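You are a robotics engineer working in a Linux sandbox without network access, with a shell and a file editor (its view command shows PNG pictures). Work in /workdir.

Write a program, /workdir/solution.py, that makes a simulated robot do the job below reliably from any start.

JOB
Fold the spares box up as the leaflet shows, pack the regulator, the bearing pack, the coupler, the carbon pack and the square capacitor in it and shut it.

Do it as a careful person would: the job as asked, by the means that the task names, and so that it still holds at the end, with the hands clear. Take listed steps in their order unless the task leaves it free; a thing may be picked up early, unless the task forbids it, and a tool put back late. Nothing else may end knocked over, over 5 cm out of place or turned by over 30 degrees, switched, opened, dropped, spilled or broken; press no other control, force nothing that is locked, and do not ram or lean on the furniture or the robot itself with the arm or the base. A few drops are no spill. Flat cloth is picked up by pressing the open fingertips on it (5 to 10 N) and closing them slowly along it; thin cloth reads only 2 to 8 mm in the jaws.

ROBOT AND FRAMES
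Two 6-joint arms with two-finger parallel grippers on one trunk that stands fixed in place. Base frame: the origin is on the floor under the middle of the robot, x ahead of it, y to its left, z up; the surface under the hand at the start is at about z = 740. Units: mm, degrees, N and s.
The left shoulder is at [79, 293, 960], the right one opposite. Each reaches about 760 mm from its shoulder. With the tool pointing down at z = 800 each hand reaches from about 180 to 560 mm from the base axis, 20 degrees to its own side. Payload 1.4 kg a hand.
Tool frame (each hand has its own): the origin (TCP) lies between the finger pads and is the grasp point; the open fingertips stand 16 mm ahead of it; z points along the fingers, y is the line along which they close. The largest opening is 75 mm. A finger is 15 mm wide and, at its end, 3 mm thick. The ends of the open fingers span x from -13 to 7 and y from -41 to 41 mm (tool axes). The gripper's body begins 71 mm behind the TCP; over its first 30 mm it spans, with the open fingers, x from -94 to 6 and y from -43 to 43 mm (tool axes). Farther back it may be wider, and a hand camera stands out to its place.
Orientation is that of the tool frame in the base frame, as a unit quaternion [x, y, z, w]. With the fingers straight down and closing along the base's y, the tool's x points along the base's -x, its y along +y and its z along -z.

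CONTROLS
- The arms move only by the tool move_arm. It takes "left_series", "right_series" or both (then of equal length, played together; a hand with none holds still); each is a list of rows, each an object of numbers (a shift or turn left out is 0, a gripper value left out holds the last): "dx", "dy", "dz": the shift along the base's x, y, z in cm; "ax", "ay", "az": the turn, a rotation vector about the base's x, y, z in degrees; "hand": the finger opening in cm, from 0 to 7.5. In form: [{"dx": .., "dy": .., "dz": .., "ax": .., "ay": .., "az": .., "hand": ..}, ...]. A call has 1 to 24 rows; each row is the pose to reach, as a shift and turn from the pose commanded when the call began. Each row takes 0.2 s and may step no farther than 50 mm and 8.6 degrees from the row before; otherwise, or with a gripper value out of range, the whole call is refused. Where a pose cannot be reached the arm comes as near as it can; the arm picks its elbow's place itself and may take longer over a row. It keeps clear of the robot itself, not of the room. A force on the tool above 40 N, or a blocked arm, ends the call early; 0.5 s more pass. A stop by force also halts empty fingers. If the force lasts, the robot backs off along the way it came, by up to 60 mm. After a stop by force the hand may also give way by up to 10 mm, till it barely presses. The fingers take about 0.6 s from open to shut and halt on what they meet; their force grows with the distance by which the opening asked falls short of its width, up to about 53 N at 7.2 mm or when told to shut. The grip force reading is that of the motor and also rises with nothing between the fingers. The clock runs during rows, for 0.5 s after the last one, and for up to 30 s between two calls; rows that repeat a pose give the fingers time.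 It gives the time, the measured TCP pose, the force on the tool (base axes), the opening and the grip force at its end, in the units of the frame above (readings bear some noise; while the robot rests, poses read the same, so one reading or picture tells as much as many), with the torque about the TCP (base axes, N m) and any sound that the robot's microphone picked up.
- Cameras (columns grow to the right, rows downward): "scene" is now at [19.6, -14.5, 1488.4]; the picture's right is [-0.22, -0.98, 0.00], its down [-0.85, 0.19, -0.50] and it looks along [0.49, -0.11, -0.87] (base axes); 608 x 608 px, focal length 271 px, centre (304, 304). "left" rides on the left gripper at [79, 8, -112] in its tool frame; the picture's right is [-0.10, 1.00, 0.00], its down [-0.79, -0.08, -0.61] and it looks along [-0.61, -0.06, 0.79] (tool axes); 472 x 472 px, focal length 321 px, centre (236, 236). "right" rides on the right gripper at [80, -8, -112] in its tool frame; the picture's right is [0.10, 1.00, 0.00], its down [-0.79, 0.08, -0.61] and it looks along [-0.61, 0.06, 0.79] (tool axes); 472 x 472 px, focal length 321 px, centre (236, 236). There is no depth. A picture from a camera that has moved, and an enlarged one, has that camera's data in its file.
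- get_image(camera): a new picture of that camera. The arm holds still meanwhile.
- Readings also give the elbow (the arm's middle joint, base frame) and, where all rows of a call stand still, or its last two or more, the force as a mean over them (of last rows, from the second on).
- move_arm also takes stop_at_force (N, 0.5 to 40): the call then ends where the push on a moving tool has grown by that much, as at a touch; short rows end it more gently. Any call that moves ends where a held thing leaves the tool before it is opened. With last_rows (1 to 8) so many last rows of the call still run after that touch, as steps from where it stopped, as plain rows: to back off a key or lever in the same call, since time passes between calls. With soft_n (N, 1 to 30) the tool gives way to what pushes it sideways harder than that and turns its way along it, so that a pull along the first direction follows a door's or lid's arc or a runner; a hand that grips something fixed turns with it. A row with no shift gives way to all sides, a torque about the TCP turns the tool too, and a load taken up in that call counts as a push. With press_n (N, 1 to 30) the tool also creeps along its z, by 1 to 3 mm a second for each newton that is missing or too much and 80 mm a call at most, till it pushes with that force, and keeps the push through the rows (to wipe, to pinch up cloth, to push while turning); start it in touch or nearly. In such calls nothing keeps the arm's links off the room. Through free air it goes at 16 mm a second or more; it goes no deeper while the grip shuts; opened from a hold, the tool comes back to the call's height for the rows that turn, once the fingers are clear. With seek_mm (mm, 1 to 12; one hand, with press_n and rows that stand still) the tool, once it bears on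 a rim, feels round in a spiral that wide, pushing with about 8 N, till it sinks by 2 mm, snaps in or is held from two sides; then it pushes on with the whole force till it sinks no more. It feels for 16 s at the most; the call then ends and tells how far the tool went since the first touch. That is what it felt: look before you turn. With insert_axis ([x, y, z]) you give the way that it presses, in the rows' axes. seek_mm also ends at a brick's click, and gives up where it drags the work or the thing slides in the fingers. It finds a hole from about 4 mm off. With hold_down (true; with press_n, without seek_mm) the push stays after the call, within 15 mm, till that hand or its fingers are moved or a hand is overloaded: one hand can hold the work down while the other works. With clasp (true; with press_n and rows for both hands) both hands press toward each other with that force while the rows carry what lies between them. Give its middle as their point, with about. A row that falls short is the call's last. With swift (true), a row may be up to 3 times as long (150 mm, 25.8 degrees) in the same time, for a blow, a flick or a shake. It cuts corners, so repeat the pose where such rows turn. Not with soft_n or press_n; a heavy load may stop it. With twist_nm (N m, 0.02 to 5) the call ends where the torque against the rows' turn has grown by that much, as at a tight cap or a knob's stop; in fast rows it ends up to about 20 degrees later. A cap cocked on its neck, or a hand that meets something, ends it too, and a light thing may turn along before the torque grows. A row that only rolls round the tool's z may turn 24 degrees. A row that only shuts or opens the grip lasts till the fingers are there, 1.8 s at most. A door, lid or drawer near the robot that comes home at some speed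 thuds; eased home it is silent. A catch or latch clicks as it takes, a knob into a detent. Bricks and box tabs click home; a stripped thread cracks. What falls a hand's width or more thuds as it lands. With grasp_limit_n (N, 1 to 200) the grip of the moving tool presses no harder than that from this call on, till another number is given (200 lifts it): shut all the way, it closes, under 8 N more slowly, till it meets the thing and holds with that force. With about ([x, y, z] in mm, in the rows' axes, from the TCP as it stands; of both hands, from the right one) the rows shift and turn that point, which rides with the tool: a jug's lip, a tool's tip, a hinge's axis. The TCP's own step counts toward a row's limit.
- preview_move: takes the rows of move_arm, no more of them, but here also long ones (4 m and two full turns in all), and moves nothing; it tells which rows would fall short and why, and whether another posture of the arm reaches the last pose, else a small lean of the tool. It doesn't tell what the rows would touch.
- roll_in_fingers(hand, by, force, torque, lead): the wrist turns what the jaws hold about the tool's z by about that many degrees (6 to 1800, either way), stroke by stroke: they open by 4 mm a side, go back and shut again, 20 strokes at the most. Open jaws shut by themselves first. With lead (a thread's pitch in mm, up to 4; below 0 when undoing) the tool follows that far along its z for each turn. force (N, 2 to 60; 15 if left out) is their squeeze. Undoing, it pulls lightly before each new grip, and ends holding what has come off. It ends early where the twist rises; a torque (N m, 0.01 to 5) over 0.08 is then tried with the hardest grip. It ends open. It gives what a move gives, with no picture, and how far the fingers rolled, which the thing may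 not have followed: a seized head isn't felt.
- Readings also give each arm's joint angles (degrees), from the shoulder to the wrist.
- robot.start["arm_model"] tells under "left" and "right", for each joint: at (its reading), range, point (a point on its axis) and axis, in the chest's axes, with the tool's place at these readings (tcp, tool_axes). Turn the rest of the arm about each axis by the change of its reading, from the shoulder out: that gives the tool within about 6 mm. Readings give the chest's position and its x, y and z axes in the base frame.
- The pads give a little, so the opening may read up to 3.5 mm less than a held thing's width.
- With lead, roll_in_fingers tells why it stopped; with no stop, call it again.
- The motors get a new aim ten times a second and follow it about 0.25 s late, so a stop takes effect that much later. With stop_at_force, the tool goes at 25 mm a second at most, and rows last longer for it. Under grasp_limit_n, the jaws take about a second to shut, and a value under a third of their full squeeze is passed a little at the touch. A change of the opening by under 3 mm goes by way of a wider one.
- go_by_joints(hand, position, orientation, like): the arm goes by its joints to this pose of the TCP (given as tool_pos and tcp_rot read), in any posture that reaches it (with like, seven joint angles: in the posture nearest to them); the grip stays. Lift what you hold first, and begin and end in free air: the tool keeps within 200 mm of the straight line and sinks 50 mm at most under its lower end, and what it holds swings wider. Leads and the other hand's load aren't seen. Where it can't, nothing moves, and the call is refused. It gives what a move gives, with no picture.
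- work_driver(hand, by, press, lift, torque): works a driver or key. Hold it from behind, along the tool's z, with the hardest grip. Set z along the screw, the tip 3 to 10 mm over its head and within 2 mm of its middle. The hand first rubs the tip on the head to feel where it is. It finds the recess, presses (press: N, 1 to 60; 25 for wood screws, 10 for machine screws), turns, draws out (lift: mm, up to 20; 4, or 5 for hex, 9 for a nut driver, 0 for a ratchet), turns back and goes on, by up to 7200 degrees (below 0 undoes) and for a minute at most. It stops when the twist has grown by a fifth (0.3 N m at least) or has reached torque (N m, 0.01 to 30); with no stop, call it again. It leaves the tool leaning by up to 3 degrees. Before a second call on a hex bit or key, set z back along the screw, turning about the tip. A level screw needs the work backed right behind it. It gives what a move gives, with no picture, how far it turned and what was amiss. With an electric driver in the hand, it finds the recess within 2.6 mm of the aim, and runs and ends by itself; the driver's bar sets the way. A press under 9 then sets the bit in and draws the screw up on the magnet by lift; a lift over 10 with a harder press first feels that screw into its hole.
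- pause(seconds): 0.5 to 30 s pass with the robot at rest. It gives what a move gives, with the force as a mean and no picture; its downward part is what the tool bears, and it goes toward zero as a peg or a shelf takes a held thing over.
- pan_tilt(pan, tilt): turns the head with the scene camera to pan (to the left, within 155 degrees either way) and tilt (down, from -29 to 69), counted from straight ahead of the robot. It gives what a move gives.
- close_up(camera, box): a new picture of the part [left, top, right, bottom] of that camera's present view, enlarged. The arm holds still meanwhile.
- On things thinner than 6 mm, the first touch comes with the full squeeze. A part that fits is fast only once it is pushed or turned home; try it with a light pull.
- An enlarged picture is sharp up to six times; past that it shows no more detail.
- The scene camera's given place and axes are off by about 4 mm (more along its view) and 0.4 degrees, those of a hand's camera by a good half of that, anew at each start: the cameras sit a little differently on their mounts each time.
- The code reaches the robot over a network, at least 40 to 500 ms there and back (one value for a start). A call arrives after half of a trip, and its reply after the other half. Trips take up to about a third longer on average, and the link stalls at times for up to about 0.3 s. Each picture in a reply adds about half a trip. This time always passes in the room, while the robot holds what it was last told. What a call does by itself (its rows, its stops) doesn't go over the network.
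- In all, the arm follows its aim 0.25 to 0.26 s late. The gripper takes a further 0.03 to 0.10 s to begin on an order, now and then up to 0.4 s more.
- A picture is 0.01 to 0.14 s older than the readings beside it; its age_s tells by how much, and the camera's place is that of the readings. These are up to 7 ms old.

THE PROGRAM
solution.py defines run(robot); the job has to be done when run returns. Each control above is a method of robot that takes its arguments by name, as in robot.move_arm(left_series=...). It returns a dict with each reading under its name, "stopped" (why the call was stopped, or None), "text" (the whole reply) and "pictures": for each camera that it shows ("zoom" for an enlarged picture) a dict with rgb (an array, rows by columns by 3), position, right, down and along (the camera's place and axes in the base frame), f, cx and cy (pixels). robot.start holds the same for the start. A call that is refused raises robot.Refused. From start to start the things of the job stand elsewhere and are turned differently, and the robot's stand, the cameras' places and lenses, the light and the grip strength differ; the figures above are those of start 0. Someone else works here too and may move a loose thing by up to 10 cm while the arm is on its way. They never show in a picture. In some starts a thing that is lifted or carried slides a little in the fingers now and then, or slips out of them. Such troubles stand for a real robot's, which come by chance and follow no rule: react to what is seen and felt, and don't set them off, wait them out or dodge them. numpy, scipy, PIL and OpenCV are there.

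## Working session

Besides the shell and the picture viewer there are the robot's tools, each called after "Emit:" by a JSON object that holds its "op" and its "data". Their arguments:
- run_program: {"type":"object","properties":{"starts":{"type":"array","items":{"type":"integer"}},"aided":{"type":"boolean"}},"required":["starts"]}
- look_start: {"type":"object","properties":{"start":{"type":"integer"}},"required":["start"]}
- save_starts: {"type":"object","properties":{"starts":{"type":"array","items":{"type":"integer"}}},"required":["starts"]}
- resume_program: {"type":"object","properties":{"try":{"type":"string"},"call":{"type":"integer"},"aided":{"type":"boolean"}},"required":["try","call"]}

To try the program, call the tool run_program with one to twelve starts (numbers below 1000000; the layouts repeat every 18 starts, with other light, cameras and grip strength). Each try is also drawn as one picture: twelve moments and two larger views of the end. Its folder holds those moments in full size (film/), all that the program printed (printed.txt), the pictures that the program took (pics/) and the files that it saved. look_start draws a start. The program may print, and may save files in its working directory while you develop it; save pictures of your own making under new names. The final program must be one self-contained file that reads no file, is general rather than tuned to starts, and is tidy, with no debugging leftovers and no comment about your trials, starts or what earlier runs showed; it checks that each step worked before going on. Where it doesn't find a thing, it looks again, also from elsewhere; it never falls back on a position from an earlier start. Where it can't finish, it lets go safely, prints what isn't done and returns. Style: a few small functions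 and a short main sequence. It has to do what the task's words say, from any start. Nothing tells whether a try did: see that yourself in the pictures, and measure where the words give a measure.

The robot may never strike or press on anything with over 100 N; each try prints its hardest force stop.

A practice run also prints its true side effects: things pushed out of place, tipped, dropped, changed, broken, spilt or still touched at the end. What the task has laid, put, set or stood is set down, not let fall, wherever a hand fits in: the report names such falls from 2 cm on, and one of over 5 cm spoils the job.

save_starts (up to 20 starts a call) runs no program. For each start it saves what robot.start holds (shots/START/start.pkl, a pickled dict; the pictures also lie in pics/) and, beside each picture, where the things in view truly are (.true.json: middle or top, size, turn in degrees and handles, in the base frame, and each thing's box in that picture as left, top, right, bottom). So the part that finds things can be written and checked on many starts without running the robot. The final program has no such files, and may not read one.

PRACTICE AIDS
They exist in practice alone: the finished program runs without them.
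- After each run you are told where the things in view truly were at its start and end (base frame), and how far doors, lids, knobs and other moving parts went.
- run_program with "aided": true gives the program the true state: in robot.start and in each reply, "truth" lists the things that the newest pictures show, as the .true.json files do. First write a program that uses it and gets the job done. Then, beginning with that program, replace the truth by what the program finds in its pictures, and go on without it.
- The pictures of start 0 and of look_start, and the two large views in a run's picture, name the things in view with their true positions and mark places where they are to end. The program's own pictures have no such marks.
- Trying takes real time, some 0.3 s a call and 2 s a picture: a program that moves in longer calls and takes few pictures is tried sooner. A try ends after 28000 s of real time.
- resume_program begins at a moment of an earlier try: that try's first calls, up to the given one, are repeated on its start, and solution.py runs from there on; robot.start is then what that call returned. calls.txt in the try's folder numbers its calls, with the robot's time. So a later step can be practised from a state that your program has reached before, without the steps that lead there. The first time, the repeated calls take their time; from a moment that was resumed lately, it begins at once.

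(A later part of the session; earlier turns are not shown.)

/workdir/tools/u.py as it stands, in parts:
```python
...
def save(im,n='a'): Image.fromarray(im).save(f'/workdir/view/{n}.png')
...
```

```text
right front ear: the right arm was stopped: stopped in row 3 (right hand): the arm was blocked (hand on something outside); the commanded pose is now the measured one
right front ear: the right arm was stopped: stopped in row 4 (right hand): the arm was blocked (hand on something outside); the commanded pose is now the measured one
right front ear: the right arm was stopped: stopped in row 3 (right hand): the arm was blocked (hand on something outside); the commanded pose is now the measured one
The box is folded, packed and shut.

start 107: the program ran to its end; ended at 2236 s after 1104 calls; force stops 1, the hardest at 40 N; side effects: none; picture: runs/101_start107/film.png
truly, at the start (base frame, mm): spares box middle [384.0, -181.0, 741.0], turned 141.0 degrees; regulator middle [672.0, 33.0, 756.0], turned -40.0 degrees; spares box inside top [383.0, -182.0, 743.0], turned 141.0 degrees; bearing pack middle [467.0, 43.0, 749.0], turned 160.0 degrees; coupler middle [583.0, -45.0, 750.0], turned 137.0 degrees; carbon pack middle [682.0, -113.0, 750.0], turned -57.0 degrees; square capacitor middle [349.0, 13.0, 757.0], turned -161.0 degrees; spares box back wall middle [317.0, -263.0, 741.0], turned to -0.0 degrees (shut 90.0, open 0.0); spares box right side middle [294.0, -108.0, 741.0], turned to 0.0 degrees (shut 90.0, open 0.0); spares box right back ear middle [228.0, -189.0, 741.0], turned to 0.0 degrees (shut 90.0, open 0.0); spares box right front ear middle [363.0, -25.0, 741.0], turned to -0.0 degrees (shut 90.0, open 0.0); spares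 box left side middle [473.0, -254.0, 741.0], turned to 0.0 degrees (shut 90.0, open 0.0); spares box left back ear middle [406.0, -335.0, 741.0], turned to 0.0 degrees (shut 90.0, open 0.0); spares box front wall middle [451.0, -99.0, 741.0], turned to -0.0 degrees (shut 90.0, open 0.0); spares box lid middle [253.0, -340.0, 741.0], turned to 0.0 degrees (shut 90.0, open 0.0); spares box wall top middle [468.0, -78.0, 741.0], turned to -0.0 degrees (shut 90.0, open 0.0)
truly, at the end (base frame, mm): spares box middle [403.0, -39.0, 741.0], turned 174.0 degrees; spares box inside top [403.0, -41.0, 743.0], turned 174.0 degrees; carbon pack middle [359.0, -1.0, 753.0], turned 85.0 degrees; yellow pole coil middle [101.0, -616.0, 755.0], turned -140.0 degrees; spares box wall top middle [411.0, 39.0, 790.0], turned to 85.1 degrees (shut 90.0, open 0.0)
truly, parts that move: spares box back wall turns from 90 (shut) to 0 (open) degrees: -0 at the start, -1.4 to 90.5 on the way, 87.6 at the end; spares box right side turns from 90 (shut) to 0 (open) degrees: 0 at the start, 0 to 146.1 on the way, 91.1 at the end; spares box right back ear turns from 90 (shut) to 0 (open) degrees: 0 at the start, -27.5 to 163.2 on the way, 89.5 at the end; spares box right front ear turns from 90 (shut) to 0 (open) degrees: -0 at the start, -27.6 to 166.1 on the way, 89.6 at the end; spares box left side turns from 90 (shut) to 0 (open) degrees: 0 at the start, 0 to 146.5 on the way, 89.7 at the end; spares box left back ear turns from 90 (shut) to 0 (open) degrees: 0 at the start, -24.2 to 155 on the way, 89.4 at the end; spares box front wall turns from 90 (shut) to 0 (open) degrees: -0 at the start, -0.1 to 90.6 on the way, 89.4 at the end; spares box lid turns from 90 (shut) to 0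 (open) degrees: 0 at the start, -4.4 to 94.9 on the way, 94.9 at the end
the regulator has moved
The box is folded, packed and shut.

start 108: the program ran to its end; ended at 2235 s after 1034 calls; force stops 0; side effects: none; picture: runs/101_start108/film.png
truly, at the start (base frame, mm): spares box middle [326.0, -203.0, 741.0], turned 116.0 degrees; regulator middle [687.0, -154.0, 756.0], turned 138.0 degrees; spares box inside top [325.0, -204.0, 743.0], turned 116.0 degrees; bearing pack middle [620.0, 15.0, 749.0], turned 155.0 degrees; coupler middle [550.0, 172.0, 750.0], turned -149.0 degrees; carbon pack middle [649.0, 89.0, 750.0], turned 154.0 degrees; square capacitor middle [391.0, 28.0, 757.0], turned -9.0 degrees; spares box right side middle [275.0, -99.0, 741.0], turned to 0.0 degrees (shut 90.0, open 0.0); spares box right front ear middle [371.0, -52.0, 741.0], turned to -0.0 degrees (shut 90.0, open 0.0); spares box front wall middle [421.0, -156.0, 741.0], turned to -0.0 degrees (shut 90.0, open 0.0); spares box right back ear middle [180.0, -146.0, 741.0], turned to 0.0 degrees (shut 90.0, open 0.0); spares box wall top middle [445.0, -143.0, 741.0], turned to -0.0 degrees (shut 90.0, open 0.0); spares box back wall middle [231.0, -250.0, 741.0], turned to -0.0 degrees (shut 90.0, open 0.0); spares box inner wall middle [469.0, -131.0, 741.0], turned to 0.0 degrees (shut 90.0, open 0.0); spares box left side middle [378.0, -306.0, 741.0], turned to 0.0 degrees (shut 90.0, open 0.0); spares box left front ear middle [474.0, -258.0, 741.0], turned to -0.0 degrees (shut 90.0, open 0.0)
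truly, at the end (base frame, mm): spares box middle [460.0, -46.0, 741.0], turned 163.0 degrees; carbon pack middle [425.0, -3.0, 753.0], turned -107.0 degrees; yellow pole coil middle [137.0, -580.0, 755.0], turned -140.0 degrees; red pole coil middle [199.0, -643.0, 755.0], turned -144.0 degrees; blue pole coil middle [81.0, -635.0, 755.0], turned -129.0 degrees; red pole coil middle [144.0, -698.0, 755.0], turned -127.0 degrees; leaflet middle [545.0, -468.0, 873.0], turned -117.0 degrees; yellow pole coil middle [261.0, -705.0, 755.0], turned -135.0 degrees
truly, parts that move: spares box right side turns from 90 (shut) to 0 (open) degrees: 0 at the start, 0 to 138 on the way, 89.5 at the end; spares box right front ear turns from 90 (shut) to 0 (open) degrees: -0 at the start, -6.9 to 156.1 on the way, 89.6 at the end; spares box front wall turns from 90 (shut) to 0 (open) degrees: -0 at the start, -0.1 to 91.9 on the way, 89.4 at the end; spares box right back ear turns from 90 (shut) to 0 (open) degrees: 0 at the start, -6.9 to 155.3 on the way, 89.4 at the end; spares box wall top turns from 90 (shut) to 0 (open) degrees: -0 at the start, -0 to 107.3 on the way, 83.3 at the end; spares box back wall turns from 90 (shut) to 0 (open) degrees: -0 at the start, -1.7 to 90.5 on the way, 87.4 at the end; spares box inner wall turns from 90 (shut) to 0 (open) degrees: 0 at the start, 0 to 109.2 on the way, 95.8 at the end; spares box left side turns from 90 (shut) to 0 (open) degrees: 0 at the start, 0 to 139.5 on the way, 91.1 at the end
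the regulator is not in the jaws
The box is folded, packed and shut.

start 109: the program ran to its end; ended at 2315 s after 997 calls; force stops 1, the hardest at 40 N; side effects: none; picture: runs/101_start109/film.png
truly, at the start (base frame, mm): spares box middle [404.0, 148.0, 741.0], turned -156.0 degrees; regulator middle [249.0, 387.0, 756.0], turned 84.0 degrees; spares box inside top [404.0, 147.0, 743.0], turned -156.0 degrees; bearing pack middle [390.0, 407.0, 749.0], turned 67.0 degrees; coupler middle [366.0, 589.0, 750.0], turned -158.0 degrees; carbon pack middle [457.0, 584.0, 750.0], turned -24.0 degrees; square capacitor middle [427.0, 492.0, 757.0], turned -147.0 degrees; spares box inner wall middle [338.0, 294.0, 741.0], turned to 0.0 degrees (shut 90.0, open 0.0); spares box wall top middle [349.0, 270.0, 741.0], turned to -0.0 degrees (shut 90.0, open 0.0); spares box front wall middle [360.0, 245.0, 741.0], turned to -0.0 degrees (shut 90.0, open 0.0); spares box right front ear middle [254.0, 199.0, 741.0], turned to -0.0 degrees (shut 90.0, open 0.0); spares box right side middle [298.0, 101.0, 741.0], turned to 0.0 degrees (shut 90.0, open 0.0); spares box right back ear middle [342.0, 5.0, 741.0], turned to 0.0 degrees (shut 90.0, open 0.0); spares box left front ear middle [465.0, 294.0, 741.0], turned to -0.0 degrees (shut 90.0, open 0.0); spares box right lid wing middle [393.0, -86.0, 741.0], turned to 0.0 degrees (shut 90.0, open 0.0); spares box back wall middle [447.0, 52.0, 741.0], turned to -0.0 degrees (shut 90.0, open 0.0)
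truly, at the end (base frame, mm): spares box middle [460.0, 175.0, 741.0], turned 164.0 degrees; carbon pack middle [428.0, 218.0, 753.0], turned -16.0 degrees; yellow pole coil middle [507.0, -264.0, 755.0], turned -95.0 degrees; blue pole coil middle [507.0, -342.0, 755.0], turned -84.0 degrees
truly, parts that move: spares box inner wall turns from 90 (shut) to 0 (open) degrees: 0 at the start, 0 to 109.4 on the way, 94.6 at the end; spares box wall top turns from 90 (shut) to 0 (open) degrees: -0 at the start, -0.1 to 110.2 on the way, 84.5 at the end; spares box front wall turns from 90 (shut) to 0 (open) degrees: -0 at the start, -0.1 to 90.6 on the way, 89.4 at the end; spares box right front ear turns from 90 (shut) to 0 (open) degrees: -0 at the start, -8.2 to 162.4 on the way, 89.6 at the end; spares box right side turns from 90 (shut) to 0 (open) degrees: 0 at the start, 0 to 138.5 on the way, 89.7 at the end; spares box right back ear turns from 90 (shut) to 0 (open) degrees: 0 at the start, -8.2 to 165.8 on the way, 89.4 at the end; spares box left front ear turns from 90 (shut) to 0 (open) degrees: -0 at the start, -21 to 154 on the way, 89.6 at the end; spares box right lid wing turns from 90 (shut) to 0 (open) degrees: 0 at the start, 0 to 164.4 on the way, 97.7 at the end
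the regulator is not in the jaws
The box is folded, packed and shut.

start 110: the program ran to its end; ended at 2418 s after 1145 calls; force stops 1, the hardest at 40 N; side effects: none; picture: runs/101_start110/film.png
truly, at the start (base frame, mm): spares box middle [343.0, -84.0, 741.0], turned 141.0 degrees; regulator middle [463.0, 138.0, 756.0], turned 114.0 degrees; spares box inside top [342.0, -85.0, 743.0], turned 141.0 degrees; bearing pack middle [611.0, -112.0, 749.0], turned -46.0 degrees; coupler middle [500.0, -18.0, 753.0], turned 96.0 degrees; carbon pack middle [565.0, 58.0, 750.0], turned 173.0 degrees; square capacitor middle [655.0, -41.0, 757.0], turned -104.0 degrees; spares box back wall middle [277.0, -166.0, 741.0], turned to -0.0 degrees (shut 90.0, open 0.0); spares box lid middle [214.0, -245.0, 741.0], turned to 0.0 degrees (shut 90.0, open 0.0); spares box left back ear middle [368.0, -238.0, 741.0], turned to 0.0 degrees (shut 90.0, open 0.0); spares box right front ear middle [321.0, 72.0, 741.0], turned to -0.0 degrees (shut 90.0, open 0.0); spares box right back ear middle [188.0, -94.0, 741.0], turned to 0.0 degrees (shut 90.0, open 0.0); spares box right side middle [253.0, -12.0, 741.0], turned to -0.0 degrees (shut 90.0, open 0.0); spares box left lid wing middle [294.0, -313.0, 741.0], turned to 0.0 degrees (shut 90.0, open 0.0); spares box left side middle [434.0, -156.0, 741.0], turned to 0.0 degrees (shut 90.0, open 0.0); spares box right lid wing middle [130.0, -181.0, 741.0], turned to 0.0 degrees (shut 90.0, open 0.0)
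truly, at the end (base frame, mm): spares box middle [428.0, 21.0, 741.0], turned 166.0 degrees; carbon pack middle [394.0, 64.0, 753.0], turned -106.0 degrees; yellow pole coil middle [66.0, -580.0, 755.0], turned -140.0 degrees; red pole coil middle [128.0, -643.0, 755.0], turned -144.0 degrees; spares box wall top middle [448.0, 97.0, 790.0], turned to 85.5 degrees (shut 90.0, open 0.0); leaflet middle [537.0, -442.0, 873.0], turned -122.0 degrees; spares box front wall middle [448.0, 100.0, 766.0], turned to 89.4 degrees (shut 90.0, open 0.0); spares box right side middle [339.0, 44.0, 766.0], turned to 89.6 degrees (shut 90.0, open 0.0); spares box inner wall middle [447.0, 93.0, 766.0], turned to 93.7 degrees (shut 90.0, open 0.0); spares box right lid wing middle [343.0, 39.0, 768.0], turned to 92.0 degrees (shut 90.0, open 0.0); spares box lid flap middle [445.0, 89.0, 763.0], turned to 85.5 degrees (shut 90.0, open 0.0)
truly, parts that move: spares box back wall turns from 90 (shut) to 0 (open) degrees: -0 at the start, -1.7 to 90.5 on the way, 88.2 at the end; spares box lid turns from 90 (shut) to 0 (open) degrees: 0 at the start, -3.9 to 94.3 on the way, 94.3 at the end; spares box left back ear turns from 90 (shut) to 0 (open) degrees: 0 at the start, -3.5 to 149.7 on the way, 89.5 at the end; spares box right front ear turns from 90 (shut) to 0 (open) degrees: -0 at the start, -11.8 to 163.1 on the way, 89.6 at the end; spares box right back ear turns from 90 (shut) to 0 (open) degrees: 0 at the start, -11.8 to 151.6 on the way, 89.5 at the end; spares box right side turns from 90 (shut) to 0 (open) degrees: -0 at the start, -0 to 140.2 on the way, 89.6 at the end; spares box left lid wing turns from 90 (shut) to 0 (open) degrees: 0 at the start, 0 to 162.9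 on the way, 96.5 at the end; spares box left side turns from 90 (shut) to 0 (open) degrees: 0 at the start, 0 to 136.3 on the way, 89.6 at the end
The box is folded, packed and shut.

start 111: the program ran to its end; ended at 2796 s after 1149 calls; force stops 1, the hardest at 40 N; side effects: none; picture: runs/101_start111/film.png
truly, at the start (base frame, mm): spares box middle [325.0, -72.0, 741.0], turned 146.0 degrees; regulator middle [578.0, -85.0, 756.0], turned 69.0 degrees; spares box inside top [324.0, -74.0, 743.0], turned 146.0 degrees; bearing pack middle [466.0, 173.0, 749.0], turned 76.0 degrees; coupler middle [389.0, 74.0, 753.0], turned 165.0 degrees; carbon pack middle [714.0, -15.0, 750.0], turned -122.0 degrees; square capacitor middle [571.0, 58.0, 757.0], turned -144.0 degrees; spares box right front ear middle [290.0, 82.0, 741.0], turned to -0.0 degrees (shut 90.0, open 0.0); spares box inner wall middle [415.0, 60.0, 741.0], turned to 0.0 degrees (shut 90.0, open 0.0); spares box wall top middle [400.0, 38.0, 741.0], turned to 0.0 degrees (shut 90.0, open 0.0); spares box front wall middle [384.0, 15.0, 741.0], turned to -0.0 degrees (shut 90.0, open 0.0); spares box back wall middle [265.0, -159.0, 741.0], turned to -0.0 degrees (shut 90.0, open 0.0); spares box left back ear middle [360.0, -224.0, 741.0], turned to 0.0 degrees (shut 90.0, open 0.0); spares box left side middle [420.0, -138.0, 741.0], turned to -0.0 degrees (shut 90.0, open 0.0); spares box right side middle [229.0, -7.0, 741.0], turned to 0.0 degrees (shut 90.0, open 0.0); spares box lid middle [208.0, -242.0, 741.0], turned to 0.0 degrees (shut 90.0, open 0.0)
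truly, at the end (base frame, mm): spares box middle [499.0, -42.0, 741.0], turned 25.0 degrees; regulator middle [442.0, -23.0, 759.0], turned 25.0 degrees; spares box inside top [498.0, -40.0, 743.0], turned 25.0 degrees; bearing pack middle [474.0, -93.0, 752.0], turned -65.0 degrees; coupler middle [500.0, -40.0, 753.0], turned 45.0 degrees; carbon pack middle [555.0, -55.0, 753.0], turned 115.0 degrees; square capacitor middle [530.0, 10.0, 760.0], turned 24.0 degrees; leaflet middle [439.0, -407.0, 873.0], turned -135.0 degrees; yellow pole coil middle [101.0, -545.0, 755.0], turned -140.0 degrees; red pole coil middle [164.0, -607.0, 755.0], turned -144.0 degrees; blue pole coil middle [46.0, -600.0, 755.0], turned -129.0 degrees; yellow pole coil middle [226.0, -669.0, 755.0], turned -135.0 degrees; red pole coil middle [108.0, -662.0, 755.0], turned -127.0 degrees
truly, parts that move: spares box right front ear turns from 90 (shut) to 0 (open) degrees: -0 at the start, -23.9 to 167.4 on the way, 89.6 at the end; spares box inner wall turns from 90 (shut) to 0 (open) degrees: 0 at the start, 0 to 110.7 on the way, 94.8 at the end; spares box wall top turns from 90 (shut) to 0 (open) degrees: 0 at the start, -0.1 to 104.8 on the way, 84.3 at the end; spares box front wall turns from 90 (shut) to 0 (open) degrees: -0 at the start, -0.1 to 91 on the way, 89.4 at the end; spares box back wall turns from 90 (shut) to 0 (open) degrees: -0 at the start, -1.6 to 90.5 on the way, 87.5 at the end; spares box left back ear turns from 90 (shut) to 0 (open) degrees: 0 at the start, -11.4 to 152.3 on the way, 89.4 at the end; spares box left side turns from 90 (shut) to 0 (open) degrees: -0 at the start, -0 to 141.5 on the way, 90.1 at the end; spares box right side turns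 from 90 (shut) to 0 (open) degrees: 0 at the start, 0 to 146.6 on the way, 89.4 at the end
The box is folded, packed and shut.
```

```bash
cd /workdir && ls runs | grep '^101' && ls runs/101_start100 runs/101_start100/film && ls runs/101_start100/pics | tail -30 && wc -l solution.py
```

```text
101_start100
101_start101
101_start102
101_start103
101_start104
101_start105
101_start106
101_start107
101_start108
101_start109
101_start110
101_start111
runs/101_start100:
calls.txt
film
film.png
pics
printed.txt
solution.py

runs/101_start100/film:
00_0s.png
01_40s.png
02_125s.png
03_210s.png
04_328s.png
05_643s.png
06_797s.png
07_1128s.png
08_1395s.png
09_1721s.png
10_2358s.png
11_2504s.png
889_right.json
889_right.png
893_zoom.json
893_zoom.png
896_right.json
896_right.png
913_right.json
913_right.png
916_zoom.json
916_zoom.png
919_right.json
919_right.png
937_right.json
937_right.png
940_zoom.json
940_zoom.png
944_right.json
944_right.png
961_right.json
961_right.png
964_zoom.json
964_zoom.png
968_right.json
968_right.png
985_right.json
985_right.png
988_zoom.json
988_zoom.png
991_right.json
991_right.png
2066 solution.py
```

View /workdir/runs/101_start100/film.png

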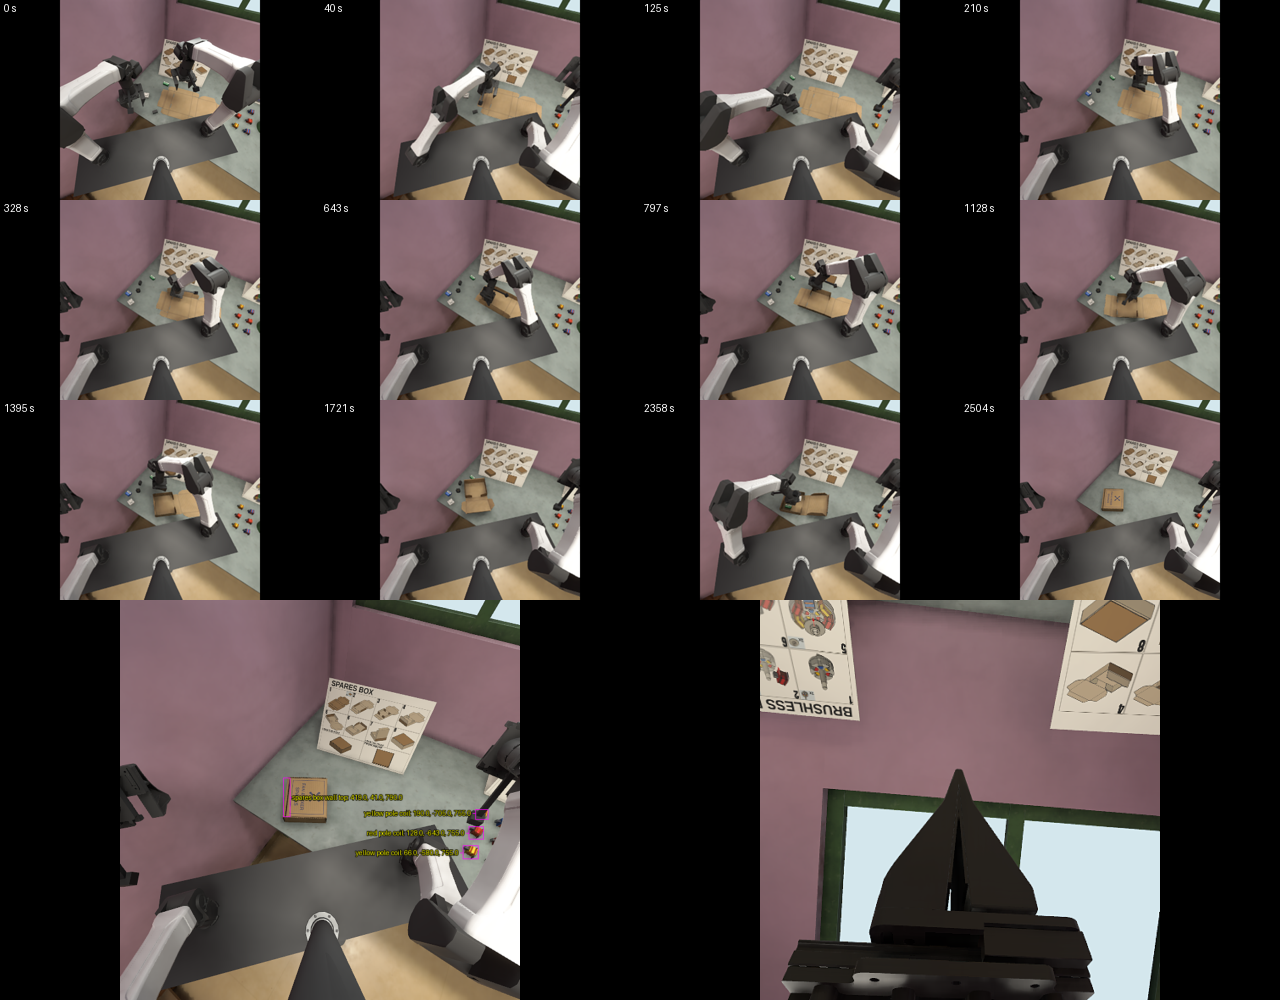

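```bash
cd /workdir && cat runs/101_start100/printed.txt; for s in 100 103; do ls runs/101_start$s/pics/*.png | tr '\n' ' ' | sed "s#runs/101_start$s/pics/##g"; echo; echo; done; cmp solution.py runs/101_start100/solution.py && echo same
```

```text
the bearing pack is not in the jaws
The box is folded, packed and shut.
000_left.png 000_right.png 000_scene.png 004_scene.png 005_scene.png 006_zoom.png 007_zoom.png 008_zoom.png 009_zoom.png 010_zoom.png 011_zoom.png 012_zoom.png 013_zoom.png 015_zoom.png 016_zoom.png 017_zoom.png 018_zoom.png 019_zoom.png 020_zoom.png 021_zoom.png 022_zoom.png 023_zoom.png 024_left.png 029_left.png 032_left.png 036_left.png 040_left.png 045_right.png 049_right.png 051_right.png 055_right.png 059_right.png 067_right.png 071_right.png 082_right.png 090_left.png 093_left.png 1008_right.png 1011_zoom.png 1014_right.png 1032_right.png 1035_zoom.png 1039_left.png 1044_left.png 1048_zoom.png 1049_zoom.png 1052_left.png 1055_left.png 105_left.png 1063_left.png 1064_zoom.png 1068_left.png 1070_left.png 1074_zoom.png 1075_zoom.png 1079_left.png 1082_left.png 1088_zoom.png 1089_zoom.png 1090_zoom.png 1094_right.png 1097_right.png 1103_right.png 1104_zoom.png 1108_right.png 1110_right.png 1113_zoom.png 1114_zoom.png 1118_left.png 1122_left.png 1128_left.png 1129_zoom.png 1133_left.png 1135_left.png 1138_zoom.png 1139_zoom.png 1143_right.png 1146_right.png 114_left.png 1152_right.png 1153_zoom.png 1157_right.png 1159_right.png 1163_zoom.png 1164_zoom.png 1168_left.png 1171_left.png 1179_left.png 117_left.png 1180_zoom.png 1184_left.png 1186_left.png 1190_zoom.png 1191_zoom.png 1195_left.png 1200_left.png 1204_zoom.png 1207_left.png 1211_right.png 1219_left.png 1220_zoom.png 1223_left.png 1243_zoom.png 127_left.png 134_right.png 156_right.png 161_zoom.png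 165_right.png 185_right.png 189_zoom.png 194_right.png 214_right.png 218_zoom.png 223_right.png 241_right.png 245_zoom.png 250_right.png 268_right.png 272_zoom.png 277_right.png 282_right.png 285_zoom.png 288_right.png 312_right.png 315_zoom.png 318_right.png 336_right.png 340_zoom.png 343_right.png 361_right.png 364_zoom.png 367_right.png 385_right.png 388_zoom.png 392_right.png 397_right.png 400_zoom.png 408_right.png 414_left.png 416_right.png 422_zoom.png 430_right.png 437_left.png 439_right.png 447_zoom.png 450_right.png 455_right.png 458_zoom.png 465_left.png 471_left.png 473_right.png 479_zoom.png 483_right.png 489_right.png 493_zoom.png 497_left.png 502_left.png 507_zoom.png 514_right.png 520_left.png 522_right.png 529_zoom.png 532_left.png 537_left.png 541_zoom.png 545_left.png 555_left.png 558_zoom.png 562_right.png 567_right.png 571_zoom.png 578_left.png 605_left.png 608_zoom.png 614_left.png 633_left.png 635_right.png 640_zoom.png 647_left.png 706_left.png 710_zoom.png 714_right.png 719_right.png 723_zoom.png 728_right.png 739_left.png 743_zoom.png 750_right.png 770_left.png 772_right.png 778_zoom.png 782_right.png 787_right.png 791_zoom.png 799_right.png 815_left.png 817_right.png 823_zoom.png 826_right.png 831_right.png 836_zoom.png 840_right.png 845_right.png 848_zoom.png 855_left.png 872_left.png 874_right.png 881_zoom.png 884_right.png 889_right.png 893_zoom.png 896_right.png 913_right.png 916_zoom.png 919_right.png 937_right.png 940_zoom.png 944_right.png 961_right.png 964_zoom.png 968_right.png 985_right.png 988_zoom.png 991_right.png 

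000_left.png 000_right.png 000_scene.png 004_scene.png 005_scene.png 006_zoom.png 007_zoom.png 008_zoom.png 009_zoom.png 010_zoom.png 011_zoom.png 013_zoom.png 014_zoom.png 015_zoom.png 016_zoom.png 017_zoom.png 018_zoom.png 019_zoom.png 020_zoom.png 021_zoom.png 023_zoom.png 024_zoom.png 025_left.png 030_left.png 033_left.png 037_left.png 041_left.png 046_right.png 050_right.png 052_right.png 056_right.png 060_right.png 068_left.png 072_left.png 084_left.png 093_left.png 096_left.png 1001_left.png 1004_zoom.png 1005_zoom.png 1009_right.png 1012_right.png 1021_right.png 1023_right.png 1027_zoom.png 1028_zoom.png 1032_right.png 1035_right.png 1041_right.png 1042_zoom.png 1046_right.png 1048_right.png 1052_zoom.png 1053_zoom.png 1057_left.png 1060_left.png 1067_left.png 1068_zoom.png 1073_left.png 1075_left.png 1078_zoom.png 1079_zoom.png 1083_right.png 1086_right.png 108_left.png 1093_right.png 1094_zoom.png 1098_right.png 1100_right.png 1103_zoom.png 1104_zoom.png 1107_left.png 1111_right.png 1119_left.png 1120_zoom.png 1125_left.png 1143_zoom.png 115_right.png 139_right.png 143_zoom.png 146_right.png 167_right.png 170_zoom.png 174_right.png 193_right.png 196_zoom.png 200_right.png 224_right.png 227_zoom.png 230_right.png 250_right.png 253_zoom.png 256_right.png 275_right.png 278_zoom.png 281_right.png 300_right.png 303_zoom.png 306_right.png 324_right.png 327_zoom.png 331_right.png 336_right.png 339_zoom.png 347_right.png 354_left.png 356_right.png 364_zoom.png 368_right.png 373_right.png 376_zoom.png 384_right.png 390_left.png 392_right.png 398_zoom.png 402_right.png 407_right.png 410_zoom.png 416_left.png 423_left.png 425_right.png 431_zoom.png 435_right.png 440_right.png 444_zoom.png 450_right.png 457_left.png 459_right.png 464_zoom.png 467_right.png 473_right.png 476_zoom.png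 480_left.png 487_left.png 490_zoom.png 495_right.png 500_right.png 504_zoom.png 510_left.png 536_left.png 539_zoom.png 546_left.png 564_left.png 566_right.png 571_zoom.png 577_left.png 635_left.png 638_zoom.png 642_right.png 652_left.png 656_zoom.png 662_right.png 681_left.png 683_right.png 688_zoom.png 693_right.png 698_right.png 702_zoom.png 709_right.png 723_left.png 725_right.png 732_zoom.png 736_right.png 741_right.png 745_zoom.png 752_right.png 767_left.png 769_right.png 774_zoom.png 777_left.png 782_left.png 785_zoom.png 788_right.png 806_right.png 809_zoom.png 812_left.png 817_left.png 820_zoom.png 824_right.png 842_right.png 846_zoom.png 850_right.png 867_right.png 871_zoom.png 875_left.png 881_left.png 884_zoom.png 885_zoom.png 888_left.png 891_left.png 898_left.png 899_zoom.png 903_left.png 905_left.png 909_zoom.png 910_zoom.png 914_right.png 917_right.png 926_right.png 928_right.png 932_zoom.png 933_zoom.png 937_right.png 940_right.png 947_zoom.png 948_zoom.png 949_zoom.png 953_right.png 958_right.png 962_zoom.png 967_right.png 970_right.png 978_zoom.png 979_zoom.png 980_zoom.png 984_left.png 987_left.png 994_left.png 995_zoom.png 999_left.png 

same
```

```bash
cd /workdir && cat > /tmp/mont101.py <<'E'
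import glob,os,re
from PIL import Image,ImageDraw
def z(s):
    f=glob.glob(f'runs/101_start{s}/pics/*_zoom.png')
    return sorted(f,key=lambda p:int(os.path.basename(p).split('_')[0]))
for name,idx in (('end',-1),('open',-2),('open3',-3)):
    W=400
    M=Image.new('RGB',(4*W,3*W))
    for i,s in enumerate(range(100,112)):
        p=z(s)[idx]
        im=Image.open(p).convert('RGB'); im.thumbnail((W,W))
        d=ImageDraw.Draw(im); d.text((4,4),f'{s} {os.path.basename(p)}',fill=(255,255,0))
        M.paste(im,((i%4)*W,(i//4)*W))
    M.save(f'/tmp/m101_{name}.png')
E
timeout 100 python3 /tmp/mont101.py </dev/null; ls /tmp/m101*
```

```text
/tmp/m101_end.png
/tmp/m101_open.png
/tmp/m101_open3.png
```

View /tmp/m101_end.png

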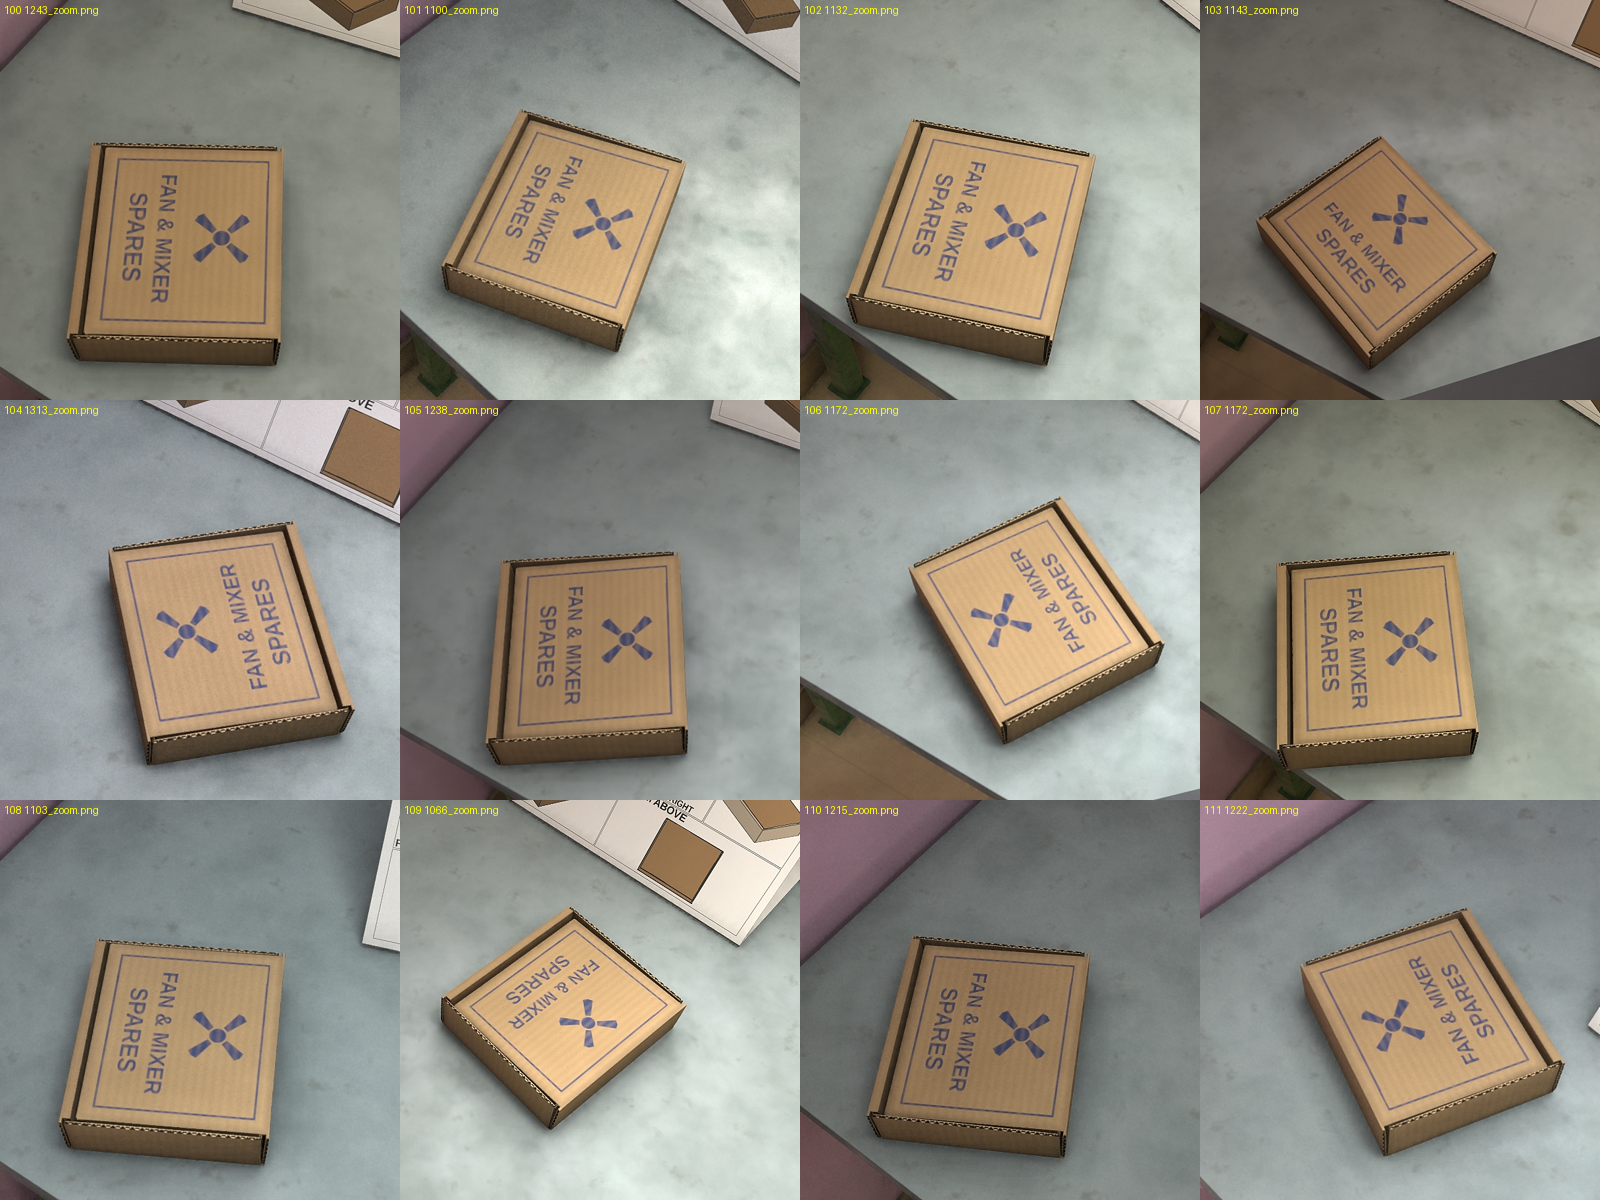

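View /tmp/m101_open.png

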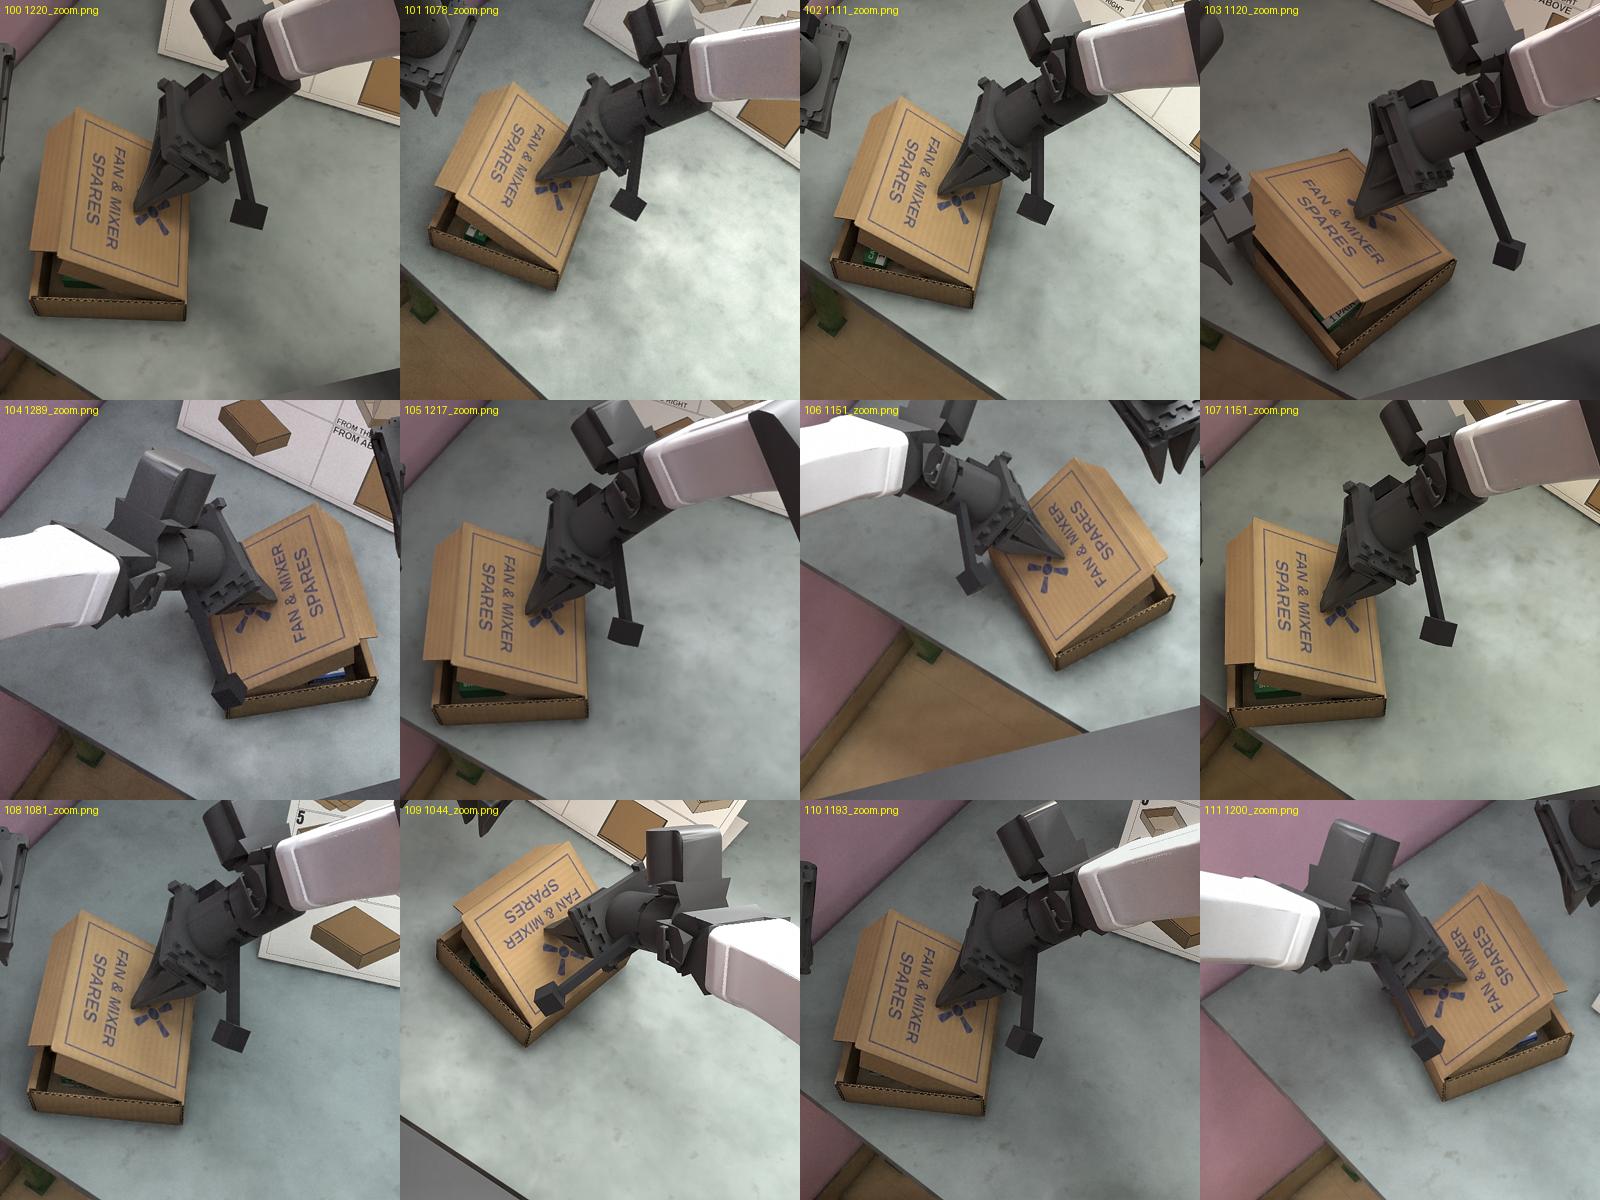

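```bash
cd /workdir && cat > /tmp/mont101b.py <<'E'
import glob,os,re
from PIL import Image,ImageDraw
def n(p): return int(os.path.basename(p).split('_')[0])
def z(s): return sorted(glob.glob(f'runs/101_start{s}/pics/*_zoom.png'),key=n)
W=520
for k,rng in enumerate((range(100,106),range(106,112))):
    M=Image.new('RGB',(3*W,2*W))
    for i,s in enumerate(rng):
        zs=z(s)
        pairs=[(a,b) for a,b in zip(zs,zs[1:]) if n(b)==n(a)+1]
        p=pairs[-1][0]
        im=Image.open(p).convert('RGB'); print(s,p,im.size,Image.open(pairs[-1][1]).size)
        w,h=im.size
        im=im.crop((w*.12,h*.15,w*.88,h*.91)).resize((W,W),Image.LANCZOS)
        d=ImageDraw.Draw(im); d.text((4,4),f'{s} {os.path.basename(p)}',fill=(255,255,0))
        M.paste(im,((i%3)*W,(i//3)*W))
    M.save(f'/tmp/m101_in{k}.png')
E
timeout 100 python3 /tmp/mont101b.py </dev/null
```

```text
100 runs/101_start100/pics/1190_zoom.png (608, 608) (608, 608)
101 runs/101_start101/pics/1060_zoom.png (608, 608) (608, 608)
102 runs/101_start102/pics/1080_zoom.png (608, 608) (608, 608)
103 runs/101_start103/pics/1103_zoom.png (608, 608) (608, 608)
104 runs/101_start104/pics/1272_zoom.png (608, 608) (608, 608)
105 runs/101_start105/pics/1200_zoom.png (608, 608) (608, 608)
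106 runs/101_start106/pics/1122_zoom.png (608, 608) (608, 608)
107 runs/101_start107/pics/1120_zoom.png (608, 608) (608, 608)
108 runs/101_start108/pics/1051_zoom.png (608, 608) (608, 608)
109 runs/101_start109/pics/1015_zoom.png (608, 608) (608, 608)
110 runs/101_start110/pics/1151_zoom.png (608, 608) (608, 608)
111 runs/101_start111/pics/1155_zoom.png (608, 608) (608, 608)
```

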